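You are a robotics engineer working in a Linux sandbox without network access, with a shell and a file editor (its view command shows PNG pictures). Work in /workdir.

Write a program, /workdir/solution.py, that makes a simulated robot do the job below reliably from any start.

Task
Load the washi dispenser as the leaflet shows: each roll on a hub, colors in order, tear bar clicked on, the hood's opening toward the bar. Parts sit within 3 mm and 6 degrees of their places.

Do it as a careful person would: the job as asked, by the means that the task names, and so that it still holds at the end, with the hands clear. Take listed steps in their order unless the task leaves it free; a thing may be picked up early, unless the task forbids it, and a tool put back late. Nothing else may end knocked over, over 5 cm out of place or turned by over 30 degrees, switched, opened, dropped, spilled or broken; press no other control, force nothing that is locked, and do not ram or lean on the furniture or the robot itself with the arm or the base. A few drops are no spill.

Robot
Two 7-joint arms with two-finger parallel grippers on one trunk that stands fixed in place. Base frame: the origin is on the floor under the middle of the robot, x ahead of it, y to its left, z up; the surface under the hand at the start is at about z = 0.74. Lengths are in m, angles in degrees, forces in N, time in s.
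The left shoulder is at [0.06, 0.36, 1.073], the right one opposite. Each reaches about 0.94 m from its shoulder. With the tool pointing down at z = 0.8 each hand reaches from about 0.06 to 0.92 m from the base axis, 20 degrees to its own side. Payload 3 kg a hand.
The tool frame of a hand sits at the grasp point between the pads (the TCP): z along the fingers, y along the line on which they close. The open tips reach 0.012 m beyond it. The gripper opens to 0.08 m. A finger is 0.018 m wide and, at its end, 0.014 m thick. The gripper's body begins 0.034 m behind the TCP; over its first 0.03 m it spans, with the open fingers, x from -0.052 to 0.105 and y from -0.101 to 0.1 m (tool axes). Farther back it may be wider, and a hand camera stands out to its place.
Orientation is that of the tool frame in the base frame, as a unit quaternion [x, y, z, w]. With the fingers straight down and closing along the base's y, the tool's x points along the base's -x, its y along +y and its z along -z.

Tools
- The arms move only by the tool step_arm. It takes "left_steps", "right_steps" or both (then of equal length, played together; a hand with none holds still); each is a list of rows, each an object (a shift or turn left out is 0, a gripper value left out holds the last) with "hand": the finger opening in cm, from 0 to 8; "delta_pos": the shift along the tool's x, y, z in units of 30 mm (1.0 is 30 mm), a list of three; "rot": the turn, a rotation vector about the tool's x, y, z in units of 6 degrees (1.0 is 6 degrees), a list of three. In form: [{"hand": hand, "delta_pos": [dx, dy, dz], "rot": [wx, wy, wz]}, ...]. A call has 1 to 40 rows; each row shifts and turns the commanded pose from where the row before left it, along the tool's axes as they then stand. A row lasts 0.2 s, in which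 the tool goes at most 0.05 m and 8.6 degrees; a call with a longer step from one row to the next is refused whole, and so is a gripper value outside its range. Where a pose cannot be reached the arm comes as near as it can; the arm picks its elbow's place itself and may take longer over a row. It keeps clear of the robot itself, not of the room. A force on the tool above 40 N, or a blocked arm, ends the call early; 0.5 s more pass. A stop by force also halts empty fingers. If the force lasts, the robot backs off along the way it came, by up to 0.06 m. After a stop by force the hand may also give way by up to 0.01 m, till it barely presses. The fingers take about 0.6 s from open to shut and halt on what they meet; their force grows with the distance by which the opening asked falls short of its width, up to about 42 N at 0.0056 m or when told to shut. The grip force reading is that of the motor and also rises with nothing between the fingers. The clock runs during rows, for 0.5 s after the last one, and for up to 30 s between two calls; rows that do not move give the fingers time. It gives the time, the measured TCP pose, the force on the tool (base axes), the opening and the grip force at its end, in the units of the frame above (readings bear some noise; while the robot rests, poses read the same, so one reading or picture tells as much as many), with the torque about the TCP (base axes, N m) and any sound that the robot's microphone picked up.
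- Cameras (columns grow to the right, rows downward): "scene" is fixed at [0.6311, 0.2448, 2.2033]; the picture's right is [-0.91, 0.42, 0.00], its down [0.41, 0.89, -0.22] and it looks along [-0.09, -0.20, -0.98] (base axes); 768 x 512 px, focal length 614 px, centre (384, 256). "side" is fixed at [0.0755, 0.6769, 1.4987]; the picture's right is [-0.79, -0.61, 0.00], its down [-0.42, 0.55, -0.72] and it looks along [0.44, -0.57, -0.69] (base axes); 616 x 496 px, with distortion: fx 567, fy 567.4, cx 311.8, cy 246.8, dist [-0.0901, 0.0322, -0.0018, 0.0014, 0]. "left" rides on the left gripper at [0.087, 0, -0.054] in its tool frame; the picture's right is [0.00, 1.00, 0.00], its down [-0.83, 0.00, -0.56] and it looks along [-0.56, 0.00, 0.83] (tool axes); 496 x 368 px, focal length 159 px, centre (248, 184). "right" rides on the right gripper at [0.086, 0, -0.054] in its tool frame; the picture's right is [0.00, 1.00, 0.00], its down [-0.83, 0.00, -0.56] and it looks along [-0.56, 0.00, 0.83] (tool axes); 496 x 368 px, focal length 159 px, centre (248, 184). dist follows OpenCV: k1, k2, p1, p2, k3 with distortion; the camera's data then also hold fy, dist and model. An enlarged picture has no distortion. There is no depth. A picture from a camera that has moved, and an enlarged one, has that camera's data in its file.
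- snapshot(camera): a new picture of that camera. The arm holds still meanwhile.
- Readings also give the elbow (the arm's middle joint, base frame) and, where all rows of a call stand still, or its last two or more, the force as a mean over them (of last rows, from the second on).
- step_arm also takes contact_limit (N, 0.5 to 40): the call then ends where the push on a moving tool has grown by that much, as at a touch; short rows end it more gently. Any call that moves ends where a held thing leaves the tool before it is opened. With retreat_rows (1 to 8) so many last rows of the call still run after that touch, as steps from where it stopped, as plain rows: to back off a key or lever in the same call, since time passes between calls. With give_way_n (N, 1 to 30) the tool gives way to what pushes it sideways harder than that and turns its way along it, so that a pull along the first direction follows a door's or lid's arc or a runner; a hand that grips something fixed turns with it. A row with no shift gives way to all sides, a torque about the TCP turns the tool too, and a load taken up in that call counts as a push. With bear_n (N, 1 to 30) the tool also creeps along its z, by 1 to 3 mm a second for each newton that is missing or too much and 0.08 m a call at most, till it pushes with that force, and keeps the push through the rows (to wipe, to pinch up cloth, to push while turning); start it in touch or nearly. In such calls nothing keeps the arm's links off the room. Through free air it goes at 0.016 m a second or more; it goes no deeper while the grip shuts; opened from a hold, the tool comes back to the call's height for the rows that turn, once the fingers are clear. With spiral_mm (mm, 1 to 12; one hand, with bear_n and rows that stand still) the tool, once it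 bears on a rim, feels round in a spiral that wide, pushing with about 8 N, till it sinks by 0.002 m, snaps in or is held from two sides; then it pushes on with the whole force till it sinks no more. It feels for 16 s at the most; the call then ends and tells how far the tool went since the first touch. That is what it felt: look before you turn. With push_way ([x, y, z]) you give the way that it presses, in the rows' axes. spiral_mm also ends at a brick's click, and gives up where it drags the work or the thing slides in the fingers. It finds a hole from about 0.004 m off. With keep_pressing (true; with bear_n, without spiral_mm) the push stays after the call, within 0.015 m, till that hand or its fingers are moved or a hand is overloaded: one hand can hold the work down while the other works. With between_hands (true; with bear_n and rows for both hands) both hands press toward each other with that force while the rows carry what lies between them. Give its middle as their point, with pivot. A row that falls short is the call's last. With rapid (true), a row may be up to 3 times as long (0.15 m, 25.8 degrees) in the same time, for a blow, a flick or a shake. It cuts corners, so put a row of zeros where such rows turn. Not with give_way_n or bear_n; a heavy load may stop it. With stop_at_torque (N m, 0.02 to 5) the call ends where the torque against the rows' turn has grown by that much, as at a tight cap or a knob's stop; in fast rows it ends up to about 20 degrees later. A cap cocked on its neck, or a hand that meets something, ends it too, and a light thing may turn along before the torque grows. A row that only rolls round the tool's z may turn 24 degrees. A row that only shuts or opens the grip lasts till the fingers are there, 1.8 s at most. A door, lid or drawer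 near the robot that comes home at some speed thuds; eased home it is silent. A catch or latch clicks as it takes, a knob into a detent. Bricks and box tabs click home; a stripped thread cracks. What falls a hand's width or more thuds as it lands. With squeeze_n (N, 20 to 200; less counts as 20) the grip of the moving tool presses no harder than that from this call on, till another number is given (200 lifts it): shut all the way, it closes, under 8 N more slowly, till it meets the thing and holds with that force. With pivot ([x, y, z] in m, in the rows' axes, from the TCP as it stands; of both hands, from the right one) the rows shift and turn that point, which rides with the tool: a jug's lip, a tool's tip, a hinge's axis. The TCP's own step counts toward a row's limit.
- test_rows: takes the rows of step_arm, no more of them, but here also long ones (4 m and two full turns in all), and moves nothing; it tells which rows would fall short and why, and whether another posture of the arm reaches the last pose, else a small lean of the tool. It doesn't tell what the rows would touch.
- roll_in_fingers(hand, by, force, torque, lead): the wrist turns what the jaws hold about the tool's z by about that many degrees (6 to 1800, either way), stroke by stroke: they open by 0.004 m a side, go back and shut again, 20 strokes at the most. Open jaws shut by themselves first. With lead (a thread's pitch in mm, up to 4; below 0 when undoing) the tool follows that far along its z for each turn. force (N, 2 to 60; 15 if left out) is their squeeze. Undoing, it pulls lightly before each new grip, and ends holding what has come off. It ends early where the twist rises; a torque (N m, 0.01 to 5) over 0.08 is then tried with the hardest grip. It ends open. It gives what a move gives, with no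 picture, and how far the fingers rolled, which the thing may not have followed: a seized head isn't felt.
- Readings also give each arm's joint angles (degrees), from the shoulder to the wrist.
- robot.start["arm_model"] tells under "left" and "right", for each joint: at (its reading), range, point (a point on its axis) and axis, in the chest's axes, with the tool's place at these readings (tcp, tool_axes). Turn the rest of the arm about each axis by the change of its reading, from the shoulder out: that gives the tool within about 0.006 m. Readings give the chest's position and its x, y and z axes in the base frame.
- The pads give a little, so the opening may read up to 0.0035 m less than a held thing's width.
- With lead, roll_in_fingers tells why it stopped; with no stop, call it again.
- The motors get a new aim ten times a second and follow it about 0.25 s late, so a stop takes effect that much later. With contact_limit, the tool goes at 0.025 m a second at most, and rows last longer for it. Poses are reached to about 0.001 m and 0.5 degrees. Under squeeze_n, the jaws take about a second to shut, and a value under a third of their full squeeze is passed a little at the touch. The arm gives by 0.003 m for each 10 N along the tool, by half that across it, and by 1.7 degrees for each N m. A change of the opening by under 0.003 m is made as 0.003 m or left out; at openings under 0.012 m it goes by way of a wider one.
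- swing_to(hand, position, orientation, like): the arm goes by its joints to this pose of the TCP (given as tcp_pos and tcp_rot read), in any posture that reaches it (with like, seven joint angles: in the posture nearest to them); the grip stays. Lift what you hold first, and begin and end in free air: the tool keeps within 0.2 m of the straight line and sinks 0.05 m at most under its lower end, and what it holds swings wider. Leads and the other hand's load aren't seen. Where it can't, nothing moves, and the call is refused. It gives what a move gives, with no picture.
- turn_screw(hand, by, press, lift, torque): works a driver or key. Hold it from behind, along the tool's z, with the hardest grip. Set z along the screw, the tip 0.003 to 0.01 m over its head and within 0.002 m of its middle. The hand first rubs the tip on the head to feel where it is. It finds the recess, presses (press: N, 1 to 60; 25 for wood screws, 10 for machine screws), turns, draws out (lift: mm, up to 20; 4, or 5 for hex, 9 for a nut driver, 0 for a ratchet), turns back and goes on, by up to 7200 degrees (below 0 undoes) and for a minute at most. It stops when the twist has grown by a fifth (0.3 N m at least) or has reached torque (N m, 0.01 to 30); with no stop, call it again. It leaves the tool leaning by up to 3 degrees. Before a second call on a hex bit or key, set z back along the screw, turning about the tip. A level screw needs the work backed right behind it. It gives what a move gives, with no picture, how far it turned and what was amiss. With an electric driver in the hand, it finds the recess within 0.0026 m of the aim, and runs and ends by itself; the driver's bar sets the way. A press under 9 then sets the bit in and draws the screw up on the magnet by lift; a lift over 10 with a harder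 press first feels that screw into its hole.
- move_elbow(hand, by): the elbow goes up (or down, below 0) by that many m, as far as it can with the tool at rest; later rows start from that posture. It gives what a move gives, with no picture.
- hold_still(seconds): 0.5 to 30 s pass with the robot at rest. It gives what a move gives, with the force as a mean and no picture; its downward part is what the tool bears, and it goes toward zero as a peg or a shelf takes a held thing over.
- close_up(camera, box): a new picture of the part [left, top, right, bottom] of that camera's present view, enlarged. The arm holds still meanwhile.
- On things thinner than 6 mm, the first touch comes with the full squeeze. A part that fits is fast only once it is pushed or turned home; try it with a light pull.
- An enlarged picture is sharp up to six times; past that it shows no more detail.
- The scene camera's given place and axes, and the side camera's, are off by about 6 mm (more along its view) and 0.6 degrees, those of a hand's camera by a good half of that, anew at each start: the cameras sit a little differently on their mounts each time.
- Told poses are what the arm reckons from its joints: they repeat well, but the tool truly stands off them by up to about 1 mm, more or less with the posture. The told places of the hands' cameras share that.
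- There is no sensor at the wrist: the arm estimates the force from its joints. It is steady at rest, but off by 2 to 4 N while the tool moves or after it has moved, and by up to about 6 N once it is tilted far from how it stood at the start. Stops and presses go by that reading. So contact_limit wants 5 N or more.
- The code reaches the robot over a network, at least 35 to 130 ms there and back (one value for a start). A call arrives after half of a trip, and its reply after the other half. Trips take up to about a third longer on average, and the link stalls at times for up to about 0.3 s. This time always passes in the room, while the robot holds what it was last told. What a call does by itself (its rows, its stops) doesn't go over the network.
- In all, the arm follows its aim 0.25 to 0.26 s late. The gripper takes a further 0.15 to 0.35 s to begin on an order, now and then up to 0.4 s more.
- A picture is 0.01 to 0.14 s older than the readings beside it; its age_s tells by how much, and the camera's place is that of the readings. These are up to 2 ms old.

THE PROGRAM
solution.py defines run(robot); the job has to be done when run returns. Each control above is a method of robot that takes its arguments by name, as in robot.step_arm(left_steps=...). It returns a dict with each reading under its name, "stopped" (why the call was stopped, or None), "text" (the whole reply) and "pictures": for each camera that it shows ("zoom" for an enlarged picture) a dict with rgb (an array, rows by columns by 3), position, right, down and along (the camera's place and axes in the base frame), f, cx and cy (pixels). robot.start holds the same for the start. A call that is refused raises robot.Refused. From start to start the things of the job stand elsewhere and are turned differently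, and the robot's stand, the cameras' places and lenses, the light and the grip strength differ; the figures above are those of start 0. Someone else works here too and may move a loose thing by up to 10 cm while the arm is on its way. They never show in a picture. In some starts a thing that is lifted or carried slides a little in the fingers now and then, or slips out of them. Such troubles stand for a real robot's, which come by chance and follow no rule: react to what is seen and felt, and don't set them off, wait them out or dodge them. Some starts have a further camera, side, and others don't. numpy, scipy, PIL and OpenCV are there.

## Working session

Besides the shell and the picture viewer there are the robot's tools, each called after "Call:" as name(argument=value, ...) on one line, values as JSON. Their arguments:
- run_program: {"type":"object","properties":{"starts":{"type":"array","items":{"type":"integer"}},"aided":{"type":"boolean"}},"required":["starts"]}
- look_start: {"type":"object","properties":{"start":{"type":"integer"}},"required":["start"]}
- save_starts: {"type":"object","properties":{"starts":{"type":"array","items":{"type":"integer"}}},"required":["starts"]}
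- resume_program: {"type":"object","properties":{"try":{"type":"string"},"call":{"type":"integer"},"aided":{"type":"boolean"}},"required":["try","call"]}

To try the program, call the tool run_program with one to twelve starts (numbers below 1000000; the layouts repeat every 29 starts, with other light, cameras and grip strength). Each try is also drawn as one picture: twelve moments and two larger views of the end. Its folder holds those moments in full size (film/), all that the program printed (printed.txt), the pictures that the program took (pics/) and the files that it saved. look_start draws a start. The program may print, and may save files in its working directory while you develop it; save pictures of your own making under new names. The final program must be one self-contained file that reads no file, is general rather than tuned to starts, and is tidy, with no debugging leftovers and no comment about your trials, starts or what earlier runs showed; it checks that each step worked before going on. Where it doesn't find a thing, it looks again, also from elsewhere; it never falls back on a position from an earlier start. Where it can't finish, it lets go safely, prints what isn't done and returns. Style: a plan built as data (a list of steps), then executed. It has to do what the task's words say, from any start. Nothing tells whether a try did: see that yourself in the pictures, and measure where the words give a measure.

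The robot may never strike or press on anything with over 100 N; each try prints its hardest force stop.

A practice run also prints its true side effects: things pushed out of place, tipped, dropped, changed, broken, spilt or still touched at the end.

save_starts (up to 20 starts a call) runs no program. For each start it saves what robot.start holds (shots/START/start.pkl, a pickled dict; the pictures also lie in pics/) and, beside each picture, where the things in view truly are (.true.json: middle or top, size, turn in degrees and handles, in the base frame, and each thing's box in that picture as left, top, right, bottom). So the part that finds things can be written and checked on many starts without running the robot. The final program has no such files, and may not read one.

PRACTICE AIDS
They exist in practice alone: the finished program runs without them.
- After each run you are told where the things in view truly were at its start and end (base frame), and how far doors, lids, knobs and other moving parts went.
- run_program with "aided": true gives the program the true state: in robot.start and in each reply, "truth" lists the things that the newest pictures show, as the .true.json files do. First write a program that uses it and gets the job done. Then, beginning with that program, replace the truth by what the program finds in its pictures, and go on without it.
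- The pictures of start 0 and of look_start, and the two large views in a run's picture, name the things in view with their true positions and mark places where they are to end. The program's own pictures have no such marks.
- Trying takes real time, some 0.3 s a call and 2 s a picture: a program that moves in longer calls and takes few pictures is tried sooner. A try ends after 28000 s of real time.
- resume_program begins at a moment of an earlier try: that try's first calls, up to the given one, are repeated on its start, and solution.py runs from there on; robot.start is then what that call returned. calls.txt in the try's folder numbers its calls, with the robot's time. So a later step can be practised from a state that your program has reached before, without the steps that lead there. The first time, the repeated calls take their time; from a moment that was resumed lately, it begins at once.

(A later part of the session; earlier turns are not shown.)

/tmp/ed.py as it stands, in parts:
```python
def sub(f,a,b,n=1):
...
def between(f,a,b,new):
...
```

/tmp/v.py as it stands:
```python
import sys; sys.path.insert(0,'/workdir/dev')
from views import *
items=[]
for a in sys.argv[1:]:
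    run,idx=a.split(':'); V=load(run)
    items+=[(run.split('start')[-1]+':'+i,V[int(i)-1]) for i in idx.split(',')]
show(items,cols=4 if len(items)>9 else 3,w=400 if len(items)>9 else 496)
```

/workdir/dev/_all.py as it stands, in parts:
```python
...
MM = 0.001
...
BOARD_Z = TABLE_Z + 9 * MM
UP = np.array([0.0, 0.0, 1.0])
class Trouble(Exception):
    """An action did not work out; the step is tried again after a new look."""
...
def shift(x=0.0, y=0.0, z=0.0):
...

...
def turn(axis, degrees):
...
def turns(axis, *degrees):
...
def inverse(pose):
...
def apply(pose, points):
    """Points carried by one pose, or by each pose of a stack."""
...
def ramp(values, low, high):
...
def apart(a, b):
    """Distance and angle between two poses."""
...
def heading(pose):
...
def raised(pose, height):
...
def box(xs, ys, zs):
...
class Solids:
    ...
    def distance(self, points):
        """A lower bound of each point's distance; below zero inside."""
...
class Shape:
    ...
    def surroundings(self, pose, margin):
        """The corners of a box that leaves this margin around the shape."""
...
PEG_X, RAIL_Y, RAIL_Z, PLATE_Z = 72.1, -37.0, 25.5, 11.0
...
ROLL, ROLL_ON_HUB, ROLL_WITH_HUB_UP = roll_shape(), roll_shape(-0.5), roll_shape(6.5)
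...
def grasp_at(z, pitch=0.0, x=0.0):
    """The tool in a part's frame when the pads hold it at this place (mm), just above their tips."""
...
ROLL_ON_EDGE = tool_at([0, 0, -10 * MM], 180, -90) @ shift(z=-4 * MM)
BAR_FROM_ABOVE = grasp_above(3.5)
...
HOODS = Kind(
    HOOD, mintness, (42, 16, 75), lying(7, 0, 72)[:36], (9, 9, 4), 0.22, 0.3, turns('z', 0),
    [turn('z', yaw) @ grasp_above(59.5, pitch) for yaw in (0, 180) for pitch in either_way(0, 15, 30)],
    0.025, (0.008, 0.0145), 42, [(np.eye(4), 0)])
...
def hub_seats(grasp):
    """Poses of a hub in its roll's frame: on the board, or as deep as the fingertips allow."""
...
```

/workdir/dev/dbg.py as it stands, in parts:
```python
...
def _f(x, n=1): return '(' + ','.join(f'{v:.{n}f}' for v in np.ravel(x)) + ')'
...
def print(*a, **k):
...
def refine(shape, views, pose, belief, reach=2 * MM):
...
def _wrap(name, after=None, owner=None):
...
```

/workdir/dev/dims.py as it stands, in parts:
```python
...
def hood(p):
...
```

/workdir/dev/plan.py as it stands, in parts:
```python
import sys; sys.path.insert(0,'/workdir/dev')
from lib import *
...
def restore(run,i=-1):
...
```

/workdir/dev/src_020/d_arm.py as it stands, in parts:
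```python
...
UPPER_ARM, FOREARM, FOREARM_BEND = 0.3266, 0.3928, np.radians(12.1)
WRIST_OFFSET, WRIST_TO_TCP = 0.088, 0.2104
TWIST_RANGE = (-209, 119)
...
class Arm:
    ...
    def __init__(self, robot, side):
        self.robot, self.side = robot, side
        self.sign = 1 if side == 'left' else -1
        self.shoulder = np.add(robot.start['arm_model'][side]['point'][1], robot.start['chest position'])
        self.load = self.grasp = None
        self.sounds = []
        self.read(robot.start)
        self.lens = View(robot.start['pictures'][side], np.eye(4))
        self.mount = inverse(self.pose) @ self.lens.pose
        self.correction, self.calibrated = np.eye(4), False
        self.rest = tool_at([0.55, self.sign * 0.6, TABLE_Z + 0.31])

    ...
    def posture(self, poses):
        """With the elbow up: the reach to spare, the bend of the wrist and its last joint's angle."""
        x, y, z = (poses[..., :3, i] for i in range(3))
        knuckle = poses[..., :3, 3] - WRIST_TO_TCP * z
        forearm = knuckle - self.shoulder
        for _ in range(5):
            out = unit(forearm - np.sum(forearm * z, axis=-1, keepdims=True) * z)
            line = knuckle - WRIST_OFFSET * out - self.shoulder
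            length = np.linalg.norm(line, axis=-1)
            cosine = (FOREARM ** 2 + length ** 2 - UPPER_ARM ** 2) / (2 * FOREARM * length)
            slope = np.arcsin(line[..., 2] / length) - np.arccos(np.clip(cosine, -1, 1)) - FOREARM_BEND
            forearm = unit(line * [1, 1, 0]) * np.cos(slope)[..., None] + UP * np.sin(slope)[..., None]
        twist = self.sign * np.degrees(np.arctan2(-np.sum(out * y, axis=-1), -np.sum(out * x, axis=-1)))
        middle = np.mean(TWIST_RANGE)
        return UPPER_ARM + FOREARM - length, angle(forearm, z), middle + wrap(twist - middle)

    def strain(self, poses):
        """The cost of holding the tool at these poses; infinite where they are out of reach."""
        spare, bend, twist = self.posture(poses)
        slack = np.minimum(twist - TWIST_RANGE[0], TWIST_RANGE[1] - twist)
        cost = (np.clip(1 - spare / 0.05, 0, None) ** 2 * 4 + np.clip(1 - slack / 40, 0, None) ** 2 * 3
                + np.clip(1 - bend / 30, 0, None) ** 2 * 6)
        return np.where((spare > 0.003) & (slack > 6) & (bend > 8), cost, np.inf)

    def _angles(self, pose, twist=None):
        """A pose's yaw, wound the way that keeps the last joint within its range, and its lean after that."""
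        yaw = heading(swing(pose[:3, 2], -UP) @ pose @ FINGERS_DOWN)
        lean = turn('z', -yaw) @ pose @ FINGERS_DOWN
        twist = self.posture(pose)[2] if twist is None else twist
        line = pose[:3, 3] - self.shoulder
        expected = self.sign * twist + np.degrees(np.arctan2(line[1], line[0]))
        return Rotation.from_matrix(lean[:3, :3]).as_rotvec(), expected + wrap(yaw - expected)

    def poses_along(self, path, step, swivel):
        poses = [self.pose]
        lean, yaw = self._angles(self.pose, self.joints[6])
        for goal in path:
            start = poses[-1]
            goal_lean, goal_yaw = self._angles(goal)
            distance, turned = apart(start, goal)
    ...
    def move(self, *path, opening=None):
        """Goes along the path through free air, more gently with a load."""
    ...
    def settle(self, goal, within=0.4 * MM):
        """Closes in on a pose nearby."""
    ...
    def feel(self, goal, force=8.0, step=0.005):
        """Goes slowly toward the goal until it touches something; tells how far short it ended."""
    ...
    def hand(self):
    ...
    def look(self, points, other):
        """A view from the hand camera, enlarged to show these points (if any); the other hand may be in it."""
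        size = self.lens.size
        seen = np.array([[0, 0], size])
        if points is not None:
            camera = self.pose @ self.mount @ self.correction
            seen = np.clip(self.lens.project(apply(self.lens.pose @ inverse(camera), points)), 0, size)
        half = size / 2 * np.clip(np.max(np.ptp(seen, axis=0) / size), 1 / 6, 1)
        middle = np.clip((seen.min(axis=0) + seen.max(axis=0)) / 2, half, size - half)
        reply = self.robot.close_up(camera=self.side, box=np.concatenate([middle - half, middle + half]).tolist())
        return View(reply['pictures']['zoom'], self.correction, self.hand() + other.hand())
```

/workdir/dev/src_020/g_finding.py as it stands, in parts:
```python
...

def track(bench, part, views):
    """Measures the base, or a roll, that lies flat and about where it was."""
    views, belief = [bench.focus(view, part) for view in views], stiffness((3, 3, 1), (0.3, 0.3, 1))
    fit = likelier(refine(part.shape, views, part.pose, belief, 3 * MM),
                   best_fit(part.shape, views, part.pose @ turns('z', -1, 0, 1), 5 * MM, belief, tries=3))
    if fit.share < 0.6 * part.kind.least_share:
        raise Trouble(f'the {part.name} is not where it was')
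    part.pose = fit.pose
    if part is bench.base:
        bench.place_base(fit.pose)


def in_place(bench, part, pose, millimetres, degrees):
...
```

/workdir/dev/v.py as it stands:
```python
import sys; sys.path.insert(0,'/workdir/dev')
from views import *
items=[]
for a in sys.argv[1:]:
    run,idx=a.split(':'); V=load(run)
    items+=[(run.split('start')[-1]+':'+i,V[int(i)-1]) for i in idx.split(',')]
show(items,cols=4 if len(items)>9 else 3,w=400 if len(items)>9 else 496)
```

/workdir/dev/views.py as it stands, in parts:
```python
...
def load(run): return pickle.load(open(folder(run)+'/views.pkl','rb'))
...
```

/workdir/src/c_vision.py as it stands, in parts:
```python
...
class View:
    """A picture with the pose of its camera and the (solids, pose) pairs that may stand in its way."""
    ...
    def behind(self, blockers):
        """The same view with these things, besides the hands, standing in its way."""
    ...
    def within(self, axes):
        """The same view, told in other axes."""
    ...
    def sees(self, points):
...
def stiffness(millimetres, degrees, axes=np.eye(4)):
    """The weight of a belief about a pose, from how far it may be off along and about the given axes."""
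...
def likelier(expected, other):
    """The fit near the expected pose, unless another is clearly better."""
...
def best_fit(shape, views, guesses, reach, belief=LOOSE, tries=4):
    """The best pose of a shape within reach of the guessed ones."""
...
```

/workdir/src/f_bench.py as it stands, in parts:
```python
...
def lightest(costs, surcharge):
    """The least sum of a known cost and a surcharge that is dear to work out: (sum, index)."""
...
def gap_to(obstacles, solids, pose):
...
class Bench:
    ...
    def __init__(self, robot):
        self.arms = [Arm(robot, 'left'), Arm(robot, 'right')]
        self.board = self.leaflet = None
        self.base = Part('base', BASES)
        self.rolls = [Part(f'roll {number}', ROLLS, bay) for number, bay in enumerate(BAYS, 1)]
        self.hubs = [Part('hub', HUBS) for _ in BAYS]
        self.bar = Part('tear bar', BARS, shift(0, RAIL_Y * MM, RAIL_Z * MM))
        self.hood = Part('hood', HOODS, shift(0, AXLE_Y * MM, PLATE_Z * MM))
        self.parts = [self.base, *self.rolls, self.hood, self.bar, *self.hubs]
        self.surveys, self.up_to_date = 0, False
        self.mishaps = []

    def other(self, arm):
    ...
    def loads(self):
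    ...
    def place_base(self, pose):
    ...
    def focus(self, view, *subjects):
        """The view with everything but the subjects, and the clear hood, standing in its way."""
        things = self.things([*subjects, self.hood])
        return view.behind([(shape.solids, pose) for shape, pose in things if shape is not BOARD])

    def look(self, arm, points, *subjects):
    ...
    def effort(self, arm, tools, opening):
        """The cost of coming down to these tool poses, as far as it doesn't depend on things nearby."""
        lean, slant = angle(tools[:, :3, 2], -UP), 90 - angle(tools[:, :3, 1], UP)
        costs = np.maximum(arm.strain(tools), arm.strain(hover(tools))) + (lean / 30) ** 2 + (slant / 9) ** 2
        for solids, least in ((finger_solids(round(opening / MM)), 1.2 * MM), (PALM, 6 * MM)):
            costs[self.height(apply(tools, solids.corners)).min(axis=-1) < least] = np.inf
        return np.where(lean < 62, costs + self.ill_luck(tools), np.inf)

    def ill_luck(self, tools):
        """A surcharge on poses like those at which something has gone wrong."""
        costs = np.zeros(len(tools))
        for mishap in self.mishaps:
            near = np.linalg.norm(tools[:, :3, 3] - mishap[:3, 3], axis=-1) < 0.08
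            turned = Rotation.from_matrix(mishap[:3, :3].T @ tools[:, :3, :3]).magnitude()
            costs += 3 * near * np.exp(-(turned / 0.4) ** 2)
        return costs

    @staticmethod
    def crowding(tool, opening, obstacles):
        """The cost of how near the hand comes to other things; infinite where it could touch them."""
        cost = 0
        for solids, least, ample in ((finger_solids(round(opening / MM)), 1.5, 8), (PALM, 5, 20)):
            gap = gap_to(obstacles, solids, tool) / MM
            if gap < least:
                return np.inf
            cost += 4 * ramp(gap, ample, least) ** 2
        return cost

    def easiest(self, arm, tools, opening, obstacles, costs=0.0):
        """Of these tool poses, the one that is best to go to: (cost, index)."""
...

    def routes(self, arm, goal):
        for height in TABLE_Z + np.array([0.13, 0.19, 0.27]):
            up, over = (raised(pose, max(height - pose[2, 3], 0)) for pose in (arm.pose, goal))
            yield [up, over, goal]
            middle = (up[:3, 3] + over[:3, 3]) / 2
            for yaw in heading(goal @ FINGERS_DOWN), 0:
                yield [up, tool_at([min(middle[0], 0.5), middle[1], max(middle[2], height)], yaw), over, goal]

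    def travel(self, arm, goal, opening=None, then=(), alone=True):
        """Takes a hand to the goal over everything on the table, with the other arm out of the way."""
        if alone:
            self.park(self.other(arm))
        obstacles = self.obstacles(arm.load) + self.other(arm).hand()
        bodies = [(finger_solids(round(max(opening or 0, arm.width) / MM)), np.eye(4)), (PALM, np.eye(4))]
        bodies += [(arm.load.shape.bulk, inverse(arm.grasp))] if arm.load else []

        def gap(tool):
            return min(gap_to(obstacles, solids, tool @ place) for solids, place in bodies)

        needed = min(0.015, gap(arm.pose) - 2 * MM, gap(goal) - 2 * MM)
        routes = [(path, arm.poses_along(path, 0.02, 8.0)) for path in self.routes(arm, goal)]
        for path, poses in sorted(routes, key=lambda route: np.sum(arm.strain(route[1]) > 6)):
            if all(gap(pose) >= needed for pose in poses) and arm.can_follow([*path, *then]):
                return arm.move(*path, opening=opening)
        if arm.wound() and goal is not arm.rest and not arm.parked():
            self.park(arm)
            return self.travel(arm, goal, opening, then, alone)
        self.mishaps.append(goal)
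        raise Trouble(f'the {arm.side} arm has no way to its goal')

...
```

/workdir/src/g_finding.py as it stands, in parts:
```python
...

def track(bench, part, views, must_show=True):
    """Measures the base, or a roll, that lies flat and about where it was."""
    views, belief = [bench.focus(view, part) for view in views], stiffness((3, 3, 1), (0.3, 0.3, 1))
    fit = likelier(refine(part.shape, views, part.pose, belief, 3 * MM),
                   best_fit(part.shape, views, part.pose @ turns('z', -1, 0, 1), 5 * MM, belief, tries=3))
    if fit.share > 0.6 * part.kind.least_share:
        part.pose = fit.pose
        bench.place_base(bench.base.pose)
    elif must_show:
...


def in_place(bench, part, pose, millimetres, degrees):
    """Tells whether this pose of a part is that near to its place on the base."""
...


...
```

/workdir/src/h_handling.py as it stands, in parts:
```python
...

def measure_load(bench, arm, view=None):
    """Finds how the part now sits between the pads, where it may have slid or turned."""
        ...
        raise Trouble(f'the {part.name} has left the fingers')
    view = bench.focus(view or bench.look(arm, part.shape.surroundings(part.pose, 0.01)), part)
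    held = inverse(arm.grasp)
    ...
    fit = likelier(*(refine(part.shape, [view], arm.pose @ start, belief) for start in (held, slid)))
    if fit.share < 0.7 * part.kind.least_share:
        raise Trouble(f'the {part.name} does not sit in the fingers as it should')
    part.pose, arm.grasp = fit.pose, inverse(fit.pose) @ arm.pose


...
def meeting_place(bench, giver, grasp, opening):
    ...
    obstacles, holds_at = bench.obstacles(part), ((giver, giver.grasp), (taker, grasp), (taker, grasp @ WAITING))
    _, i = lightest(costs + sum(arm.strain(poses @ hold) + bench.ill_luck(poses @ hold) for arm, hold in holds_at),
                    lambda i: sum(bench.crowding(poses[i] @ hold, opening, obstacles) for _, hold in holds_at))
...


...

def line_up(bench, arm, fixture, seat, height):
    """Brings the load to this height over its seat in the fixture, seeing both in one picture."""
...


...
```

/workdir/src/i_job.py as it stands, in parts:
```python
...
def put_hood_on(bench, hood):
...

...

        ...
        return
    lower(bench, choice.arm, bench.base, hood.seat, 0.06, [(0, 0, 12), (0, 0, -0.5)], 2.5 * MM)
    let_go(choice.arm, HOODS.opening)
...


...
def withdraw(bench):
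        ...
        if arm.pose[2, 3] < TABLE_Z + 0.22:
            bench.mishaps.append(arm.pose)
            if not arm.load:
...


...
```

```bash
cd /workdir; python - <<'EOF'
import pickle
s=pickle.load(open(sorted(__import__('glob').glob('shots/*/start.pkl'))[0],'rb'))
print(s['arm_model']['left']['range'])
EOF
cat > /tmp/e.py <<'EOF'
import sys; sys.path.insert(0,'/workdir/dev')
from ed import *
# arm
sub('d_arm.py',"""        self.lens = View(robot.start['pictures'][side], np.eye(4))
        self.mount = inverse(self.pose) @ self.lens.pose
""","""        self.lens = View(robot.start['pictures'][side], np.eye(4)).within(self.pose)
""")
sub('d_arm.py',"self.sounds = []\n","self.sounds, self.mishaps = [], []\n")
sub('d_arm.py',"camera = self.pose @ self.mount @ self.correction","camera = self.pose @ self.lens.pose @ self.correction")
sub('d_arm.py',"""the reach to spare, the bend""","""the span from shoulder to wrist, the bend""")
sub('d_arm.py',"length = np.linalg.norm(line, axis=-1)","span = np.linalg.norm(line, axis=-1)")
sub('d_arm.py',"(FOREARM ** 2 + length ** 2 - UPPER_ARM ** 2) / (2 * FOREARM * length)","(FOREARM ** 2 + span ** 2 - UPPER_ARM ** 2) / (2 * FOREARM * span)")
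sub('d_arm.py',"line[..., 2] / length)","line[..., 2] / span)")
sub('d_arm.py',"return UPPER_ARM + FOREARM - length, angle","return span, angle")
between('d_arm.py',"    def strain(","    def _angles",'''    def strain(self, poses):
        """The cost of holding the tool at these poses; infinite where they are out of reach."""
        span, bend, twist = self.posture(poses)
        to_other_arm = apply(poses, [0, 0, -WRIST_TO_TCP]) - self.shoulder * [1, -1, 1]
        # What must not get too small: its value, its least, what is ample, and the cost at the least.
        margins = [(UPPER_ARM + FOREARM - span, 0.003, 0.05, 3.6),
                   (span, 0.21, 0.28, 4),
                   (bend, 8, 30, 3.5),
                   (np.minimum(twist - TWIST_RANGE[0], TWIST_RANGE[1] - twist), 6, 40, 2.3),
                   (np.linalg.norm(to_other_arm[..., :2], axis=-1), 0.24, 0.38, 6)]
        return sum(np.where(value > least, cost * ramp(value, ample, least) ** 2, np.inf)
                   for value, least, ample, cost in margins)

    def ill_luck(self, poses):
        """A surcharge on poses like those at which something has gone wrong."""
        costs = np.zeros(len(poses))
        for mishap in self.mishaps:
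            near = np.linalg.norm(poses[:, :3, 3] - mishap[:3, 3], axis=-1) < 0.09
            turned = Rotation.from_matrix(mishap[:3, :3].T @ poses[:, :3, :3]).magnitude()
            costs += near * (0.7 + 2.3 * np.exp(-(turned / 0.4) ** 2))
        return costs

''')
between('f_bench.py',"    def ill_luck","    @staticmethod","")
sub('f_bench.py',"        self.mishaps = []\n","")
sub('f_bench.py',"self.ill_luck(tools)","arm.ill_luck(tools)")
sub('f_bench.py',"self.mishaps.append(goal)","arm.mishaps.append(goal)")
sub('i_job.py',"bench.mishaps.append(arm.pose)","arm.mishaps.append(arm.pose)")
sub('h_handling.py',"bench.ill_luck(","arm.ill_luck(")
sub('f_bench.py',"""        \"\"\"The view with everything but the subjects, and the clear hood, standing in its way.\"\"\"
        things = self.things([*subjects, self.hood])
""","""        \"\"\"The view with everything but the subjects standing in its way. The clear hood does so only in a hand.\"\"\"
        things = self.things(subjects if self.hood in self.loads() else [*subjects, self.hood])
""")
sub('f_bench.py',"""    def routes(self, arm, goal):
""","""    @staticmethod
    def routes(arm, goal):
        if np.linalg.norm((goal - arm.pose)[:2, 3]) < 0.015 and apart(arm.pose, goal)[1] < 10:
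            yield [goal]
""")
between('g_finding.py',"def track(","def in_place",'''def track(bench, part, views):
    """Measures the base, or a roll, that lies flat and about where it was."""
    views, belief = [bench.focus(view, part) for view in views], stiffness((3, 3, 1), (0.3, 0.3, 1))
    fit = likelier(refine(part.shape, views, part.pose, belief, 3 * MM),
                   best_fit(part.shape, views, part.pose @ turns('z', -1, 0, 1), 5 * MM, belief, tries=3))
    if fit.share < 0.6 * part.kind.least_share:
        raise Trouble(f'the {part.name} is not where it was')
    part.pose = fit.pose
    bench.place_base(bench.base.pose)


''')
sub('h_handling.py',"def measure_load(bench, arm, view=None):","def measure_load(bench, arm):")
sub('h_handling.py',"view = bench.focus(view or bench.look(arm, part.shape.surroundings(part.pose, 0.01)), part)","view = bench.look(arm, part.shape.surroundings(part.pose, 0.01), part)")
sub('h_handling.py',"""    if fit.share < 0.7 * part.kind.least_share:
        raise Trouble(f'the {part.name} does not sit""","""    if fit.share < 0.6 * part.kind.least_share:
        raise Trouble(f'the {part.name} does not sit""")
between('h_handling.py',"def line_up(",None,'''def vantage(bench, arm, fixture, seat, height):
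    """A tool pose near this height over the seat, from which the load does not hide the seat."""
    part, place, obstacles = arm.load, fixture.pose @ seat, bench.obstacles(arm.load)
    points = apply(fixture.pose, fixture.shape.points[::6])
    points = points[part.shape.bulk.distance(apply(inverse(place), points)) < 0.02]
    offsets = box(*[np.linspace(-0.14, 0.14, 15)] * 2, (0, 0.04))
    tools = np.array([shift(*offset + height * UP) for offset in offsets]) @ place @ arm.grasp
    lens = arm.lens.behind([(solids, inverse(arm.pose) @ pose)
                            for solids, pose in [*arm.hand(), (part.shape.solids, part.pose)]])
    shown = np.array([lens.sees(apply(inverse(tool), points)).mean() for tool in tools])

    def crowding(i):
        gap = gap_to(obstacles, part.shape.bulk, tools[i] @ inverse(arm.grasp))
        return bench.crowding(tools[i], arm.width, obstacles) if gap > 0.01 else np.inf

    _, i = lightest(np.linalg.norm(offsets, axis=1) / 0.04 + 10 * ramp(shown, 0.7, 0.2) + arm.strain(tools), crowding)
    if i is None:
        raise Trouble(f'the {arm.side} arm has no place to look from')
    return tools[i]


def line_up(bench, arm, fixture, seat, height):
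    """Measures the fixture, then the load, and brings the load to this height over its seat."""
    part = arm.load
    bench.travel(arm, vantage(bench, arm, fixture, seat, height + 0.02))
    track(bench, fixture, [bench.look(arm, part.shape.surroundings(fixture.pose @ seat, 0.025))])
    bench.travel(arm, raised(fixture.pose @ seat @ arm.grasp, height + 0.02), then=[fixture.pose @ seat @ arm.grasp])
    for _ in range(3):
        measure_load(bench, arm)
        seated = fixture.pose @ seat @ arm.grasp
        if bench.crowding(seated, arm.width, bench.obstacles(part, fixture, *bench.rolls)) == np.inf:
            raise Trouble(f'the {part.name} has turned too far in the fingers')
        near = apart(arm.pose, raised(seated, height))[0] < 3 * MM
        arm.settle(raised(seated, height))
        if near:
            break


def lower(bench, arm, fixture, seat, height, stages, tolerance):
    """Lowers the load into its seat through these shifts (mm), and lines it up again whenever it is stopped."""
    for _ in range(3):
        line_up(bench, arm, fixture, seat, height)
        goal, above, axes = fixture.pose @ seat @ arm.grasp, arm.pose, turn('z', heading(fixture.pose))
        if all(arm.feel(shift(*apply(axes, stage) * MM) @ goal) < tolerance for stage in stages):
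            return goal
        arm.move(above)
    raise Trouble(f'the {arm.load.name} does not go into its place')
''')
sub('f_bench.py',"AXLE_Y * MM, PLATE_Z * MM))","AXLE_Y * MM, (PLATE_Z + 0.7) * MM))")
sub('i_job.py',"[(0, 0, 12), (0, 0, -0.5)], 2.5 * MM)","[(0, 0, 12), (0, 0, -0.3)], 4.5 * MM)")
EOF
python /tmp/e.py; cat >> dev/dbg.py <<'EOF'
_wrap('vantage', lambda r, b, a, f, s, h: f'{_f((r - raised(f.pose @ s @ a.grasp, h))[:3, 3] * 1000, 0)}')
EOF
dev/build.sh; cat dev/plan.py
```

```text
[[-164.0, 164.0], [-99.0, 99.0], [-164.0, 164.0], [6.0, 174.0], [-164.0, 164.0], [-33.0, 179.0], [-209.0, 119.0]]
1975 solution.py
import sys; sys.path.insert(0,'/workdir/dev')
from lib import *
import pickle,glob
class R:
    Refused=RuntimeError
    def __init__(s): s.start=pickle.load(open('/workdir/shots/0/start.pkl','rb'))
def fake(board,yaw=-90):
    b=Bench(R()); b.board=shift(*board,BOARD_Z)@turn('z',yaw); b.leaflet=b.board@shift(0,0.21,-0.005)@turn('x',60)
    for a in b.arms: a.pose=a.rest
    return b
def restore(run,i=-1):
    st=pickle.load(open(sorted(glob.glob(f'/workdir/runs/{run}' if '_' in str(run) else f'/workdir/runs/*_start{run}'))[-1]+'/bench.pkl','rb'))[i]
    b=fake((0,0)); b.board,b.leaflet=st['board'],st['leaflet']
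    import lib
    for p,(pose,shape,mounted) in zip(b.parts,st['parts']): p.pose,p.shape,p.mounted=pose,getattr(lib,shape),mounted
    return b
```

```bash
cd /workdir; cat > /tmp/t.py <<'EOF'
import sys; sys.path.insert(0,'/workdir/dev')
from plan import *
b=restore('021_start52',-1); arm=b.arms[0]
def hold(part,grasp,w):
    arm.load,arm.grasp,arm.width=part,grasp,w; part.pose=arm.pose@inverse(grasp)
def v(f,seat,h):
    t=time.time(); r=vantage(b,arm,f,seat,h+0.02); print(((r-raised(f.pose@seat@arm.grasp,h+.02))[:3,3]*1000).round(),round(time.time()-t,1))
for g in HOODS.grasps[::2]: 
    hold(b.hood,g,0.0115)
    try: v(b.base,b.hood.seat,0.06)
    except Trouble as e: print(e)
b=restore('021_start31',0); arm=b.arms[0]
roll=b.rolls[1]; roll.pose=shift(0.5,0.15,BOARD_Z+0.008)
for p in (-56,-45,-30,-15,0,15,30,45):
    g=grasp_at(9.25,p); hold(b.hubs[0],g,0.0335); print(p,end=' '); v(roll,hub_seats(g)[0],0.02)
for r in b.rolls:
    hold(r,ROLL_ON_EDGE,0.045); r.shape=ROLL_ON_HUB; v(b.base,r.seat,0.036); r.mounted=True; b.place_base(b.base.pose)
hold(b.bar,BAR_FROM_ABOVE,0.0115); v(b.base,b.bar.seat,0.012)
EOF
python /tmp/t.py
```

```text
[0. 0. 0.] 0.2
[-100.    0.    0.] 0.2
[-80.  20.   0.] 0.2
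[ 40. 140.  40.] 0.2
[-80.  20.   0.] 0.2
-56 [0. 0. 0.] 0.1
-45 [0. 0. 0.] 0.1
-30 [20.  0. 40.] 0.1
-15 [ 20. -40.  40.] 0.1
0 [0. 0. 0.] 0.1
15 [0. 0. 0.] 0.1
30 [20.  0.  0.] 0.1
45 [20. 20.  0.] 0.1
[0. 0. 0.] 0.1
[0. 0. 0.] 0.1
[0. 0. 0.] 0.1
[0. 0. 0.] 0.1
[0. 0. 0.] 0.1
[20. 20.  0.] 0.1
```

```bash
cd /workdir; sed -n 244,253p runs/021_start31/log.txt | cut -c1-190; python dev/v.py 021_start31:87,88,89
```

```text
  624 c425 v85    travel r (0.435,-0.366,0.819) yaw59 lean34 J(34,9,-38,156,92,35,-148)
  624 c426 v86    inspect HUB:0.76 hub HUB (0.439,-0.353,0.755) t79 err(0.4,0.9,0.1) T79
  624 c426 v86    choose hub right cost 3.6 (0.433,-0.364,0.762) yaw58 lean34
  629 c430 v86    feel short 0.9
  640 c437 v86    travel r (0.537,0.247,0.826) yaw-175 lean45 J(78,55,-30,88,-42,21,-83)
  640 c438 v87    measure_load HUB:0.80 w33.6 held(-7.1,0.3,12.0) ax(40,1,-41) hub HUB (0.540,0.247,0.813) t1 err(0.4,0.8,0.5) T1
  640 c438 v87    track HUB:0.80 ROLL:0.74 roll 5 ROLL (0.543,0.246,0.757) t0 err(0.0,0.0,0.0) T0
  643 c442 v88    measure_load HUB:0.82 w33.6 held(-7.0,-0.3,12.0) ax(41,-0,-40) hub HUB (0.543,0.246,0.788) t1 err(-0.2,0.1,-0.4) T0
  643 c442 v88    track HUB:0.82 ROLL:0.93 roll 5 ROLL (0.538,0.244,0.757) t0 err(-4.9,-1.7,-0.2) T0
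  647 c446 v89    measure_load HUB:0.79 w33.6 held(-6.3,-0.1,12.3) ax(41,0,-40) hub HUB (0.539,0.245,0.788) t1 err(0.6,0.3,-0.7) T1
```

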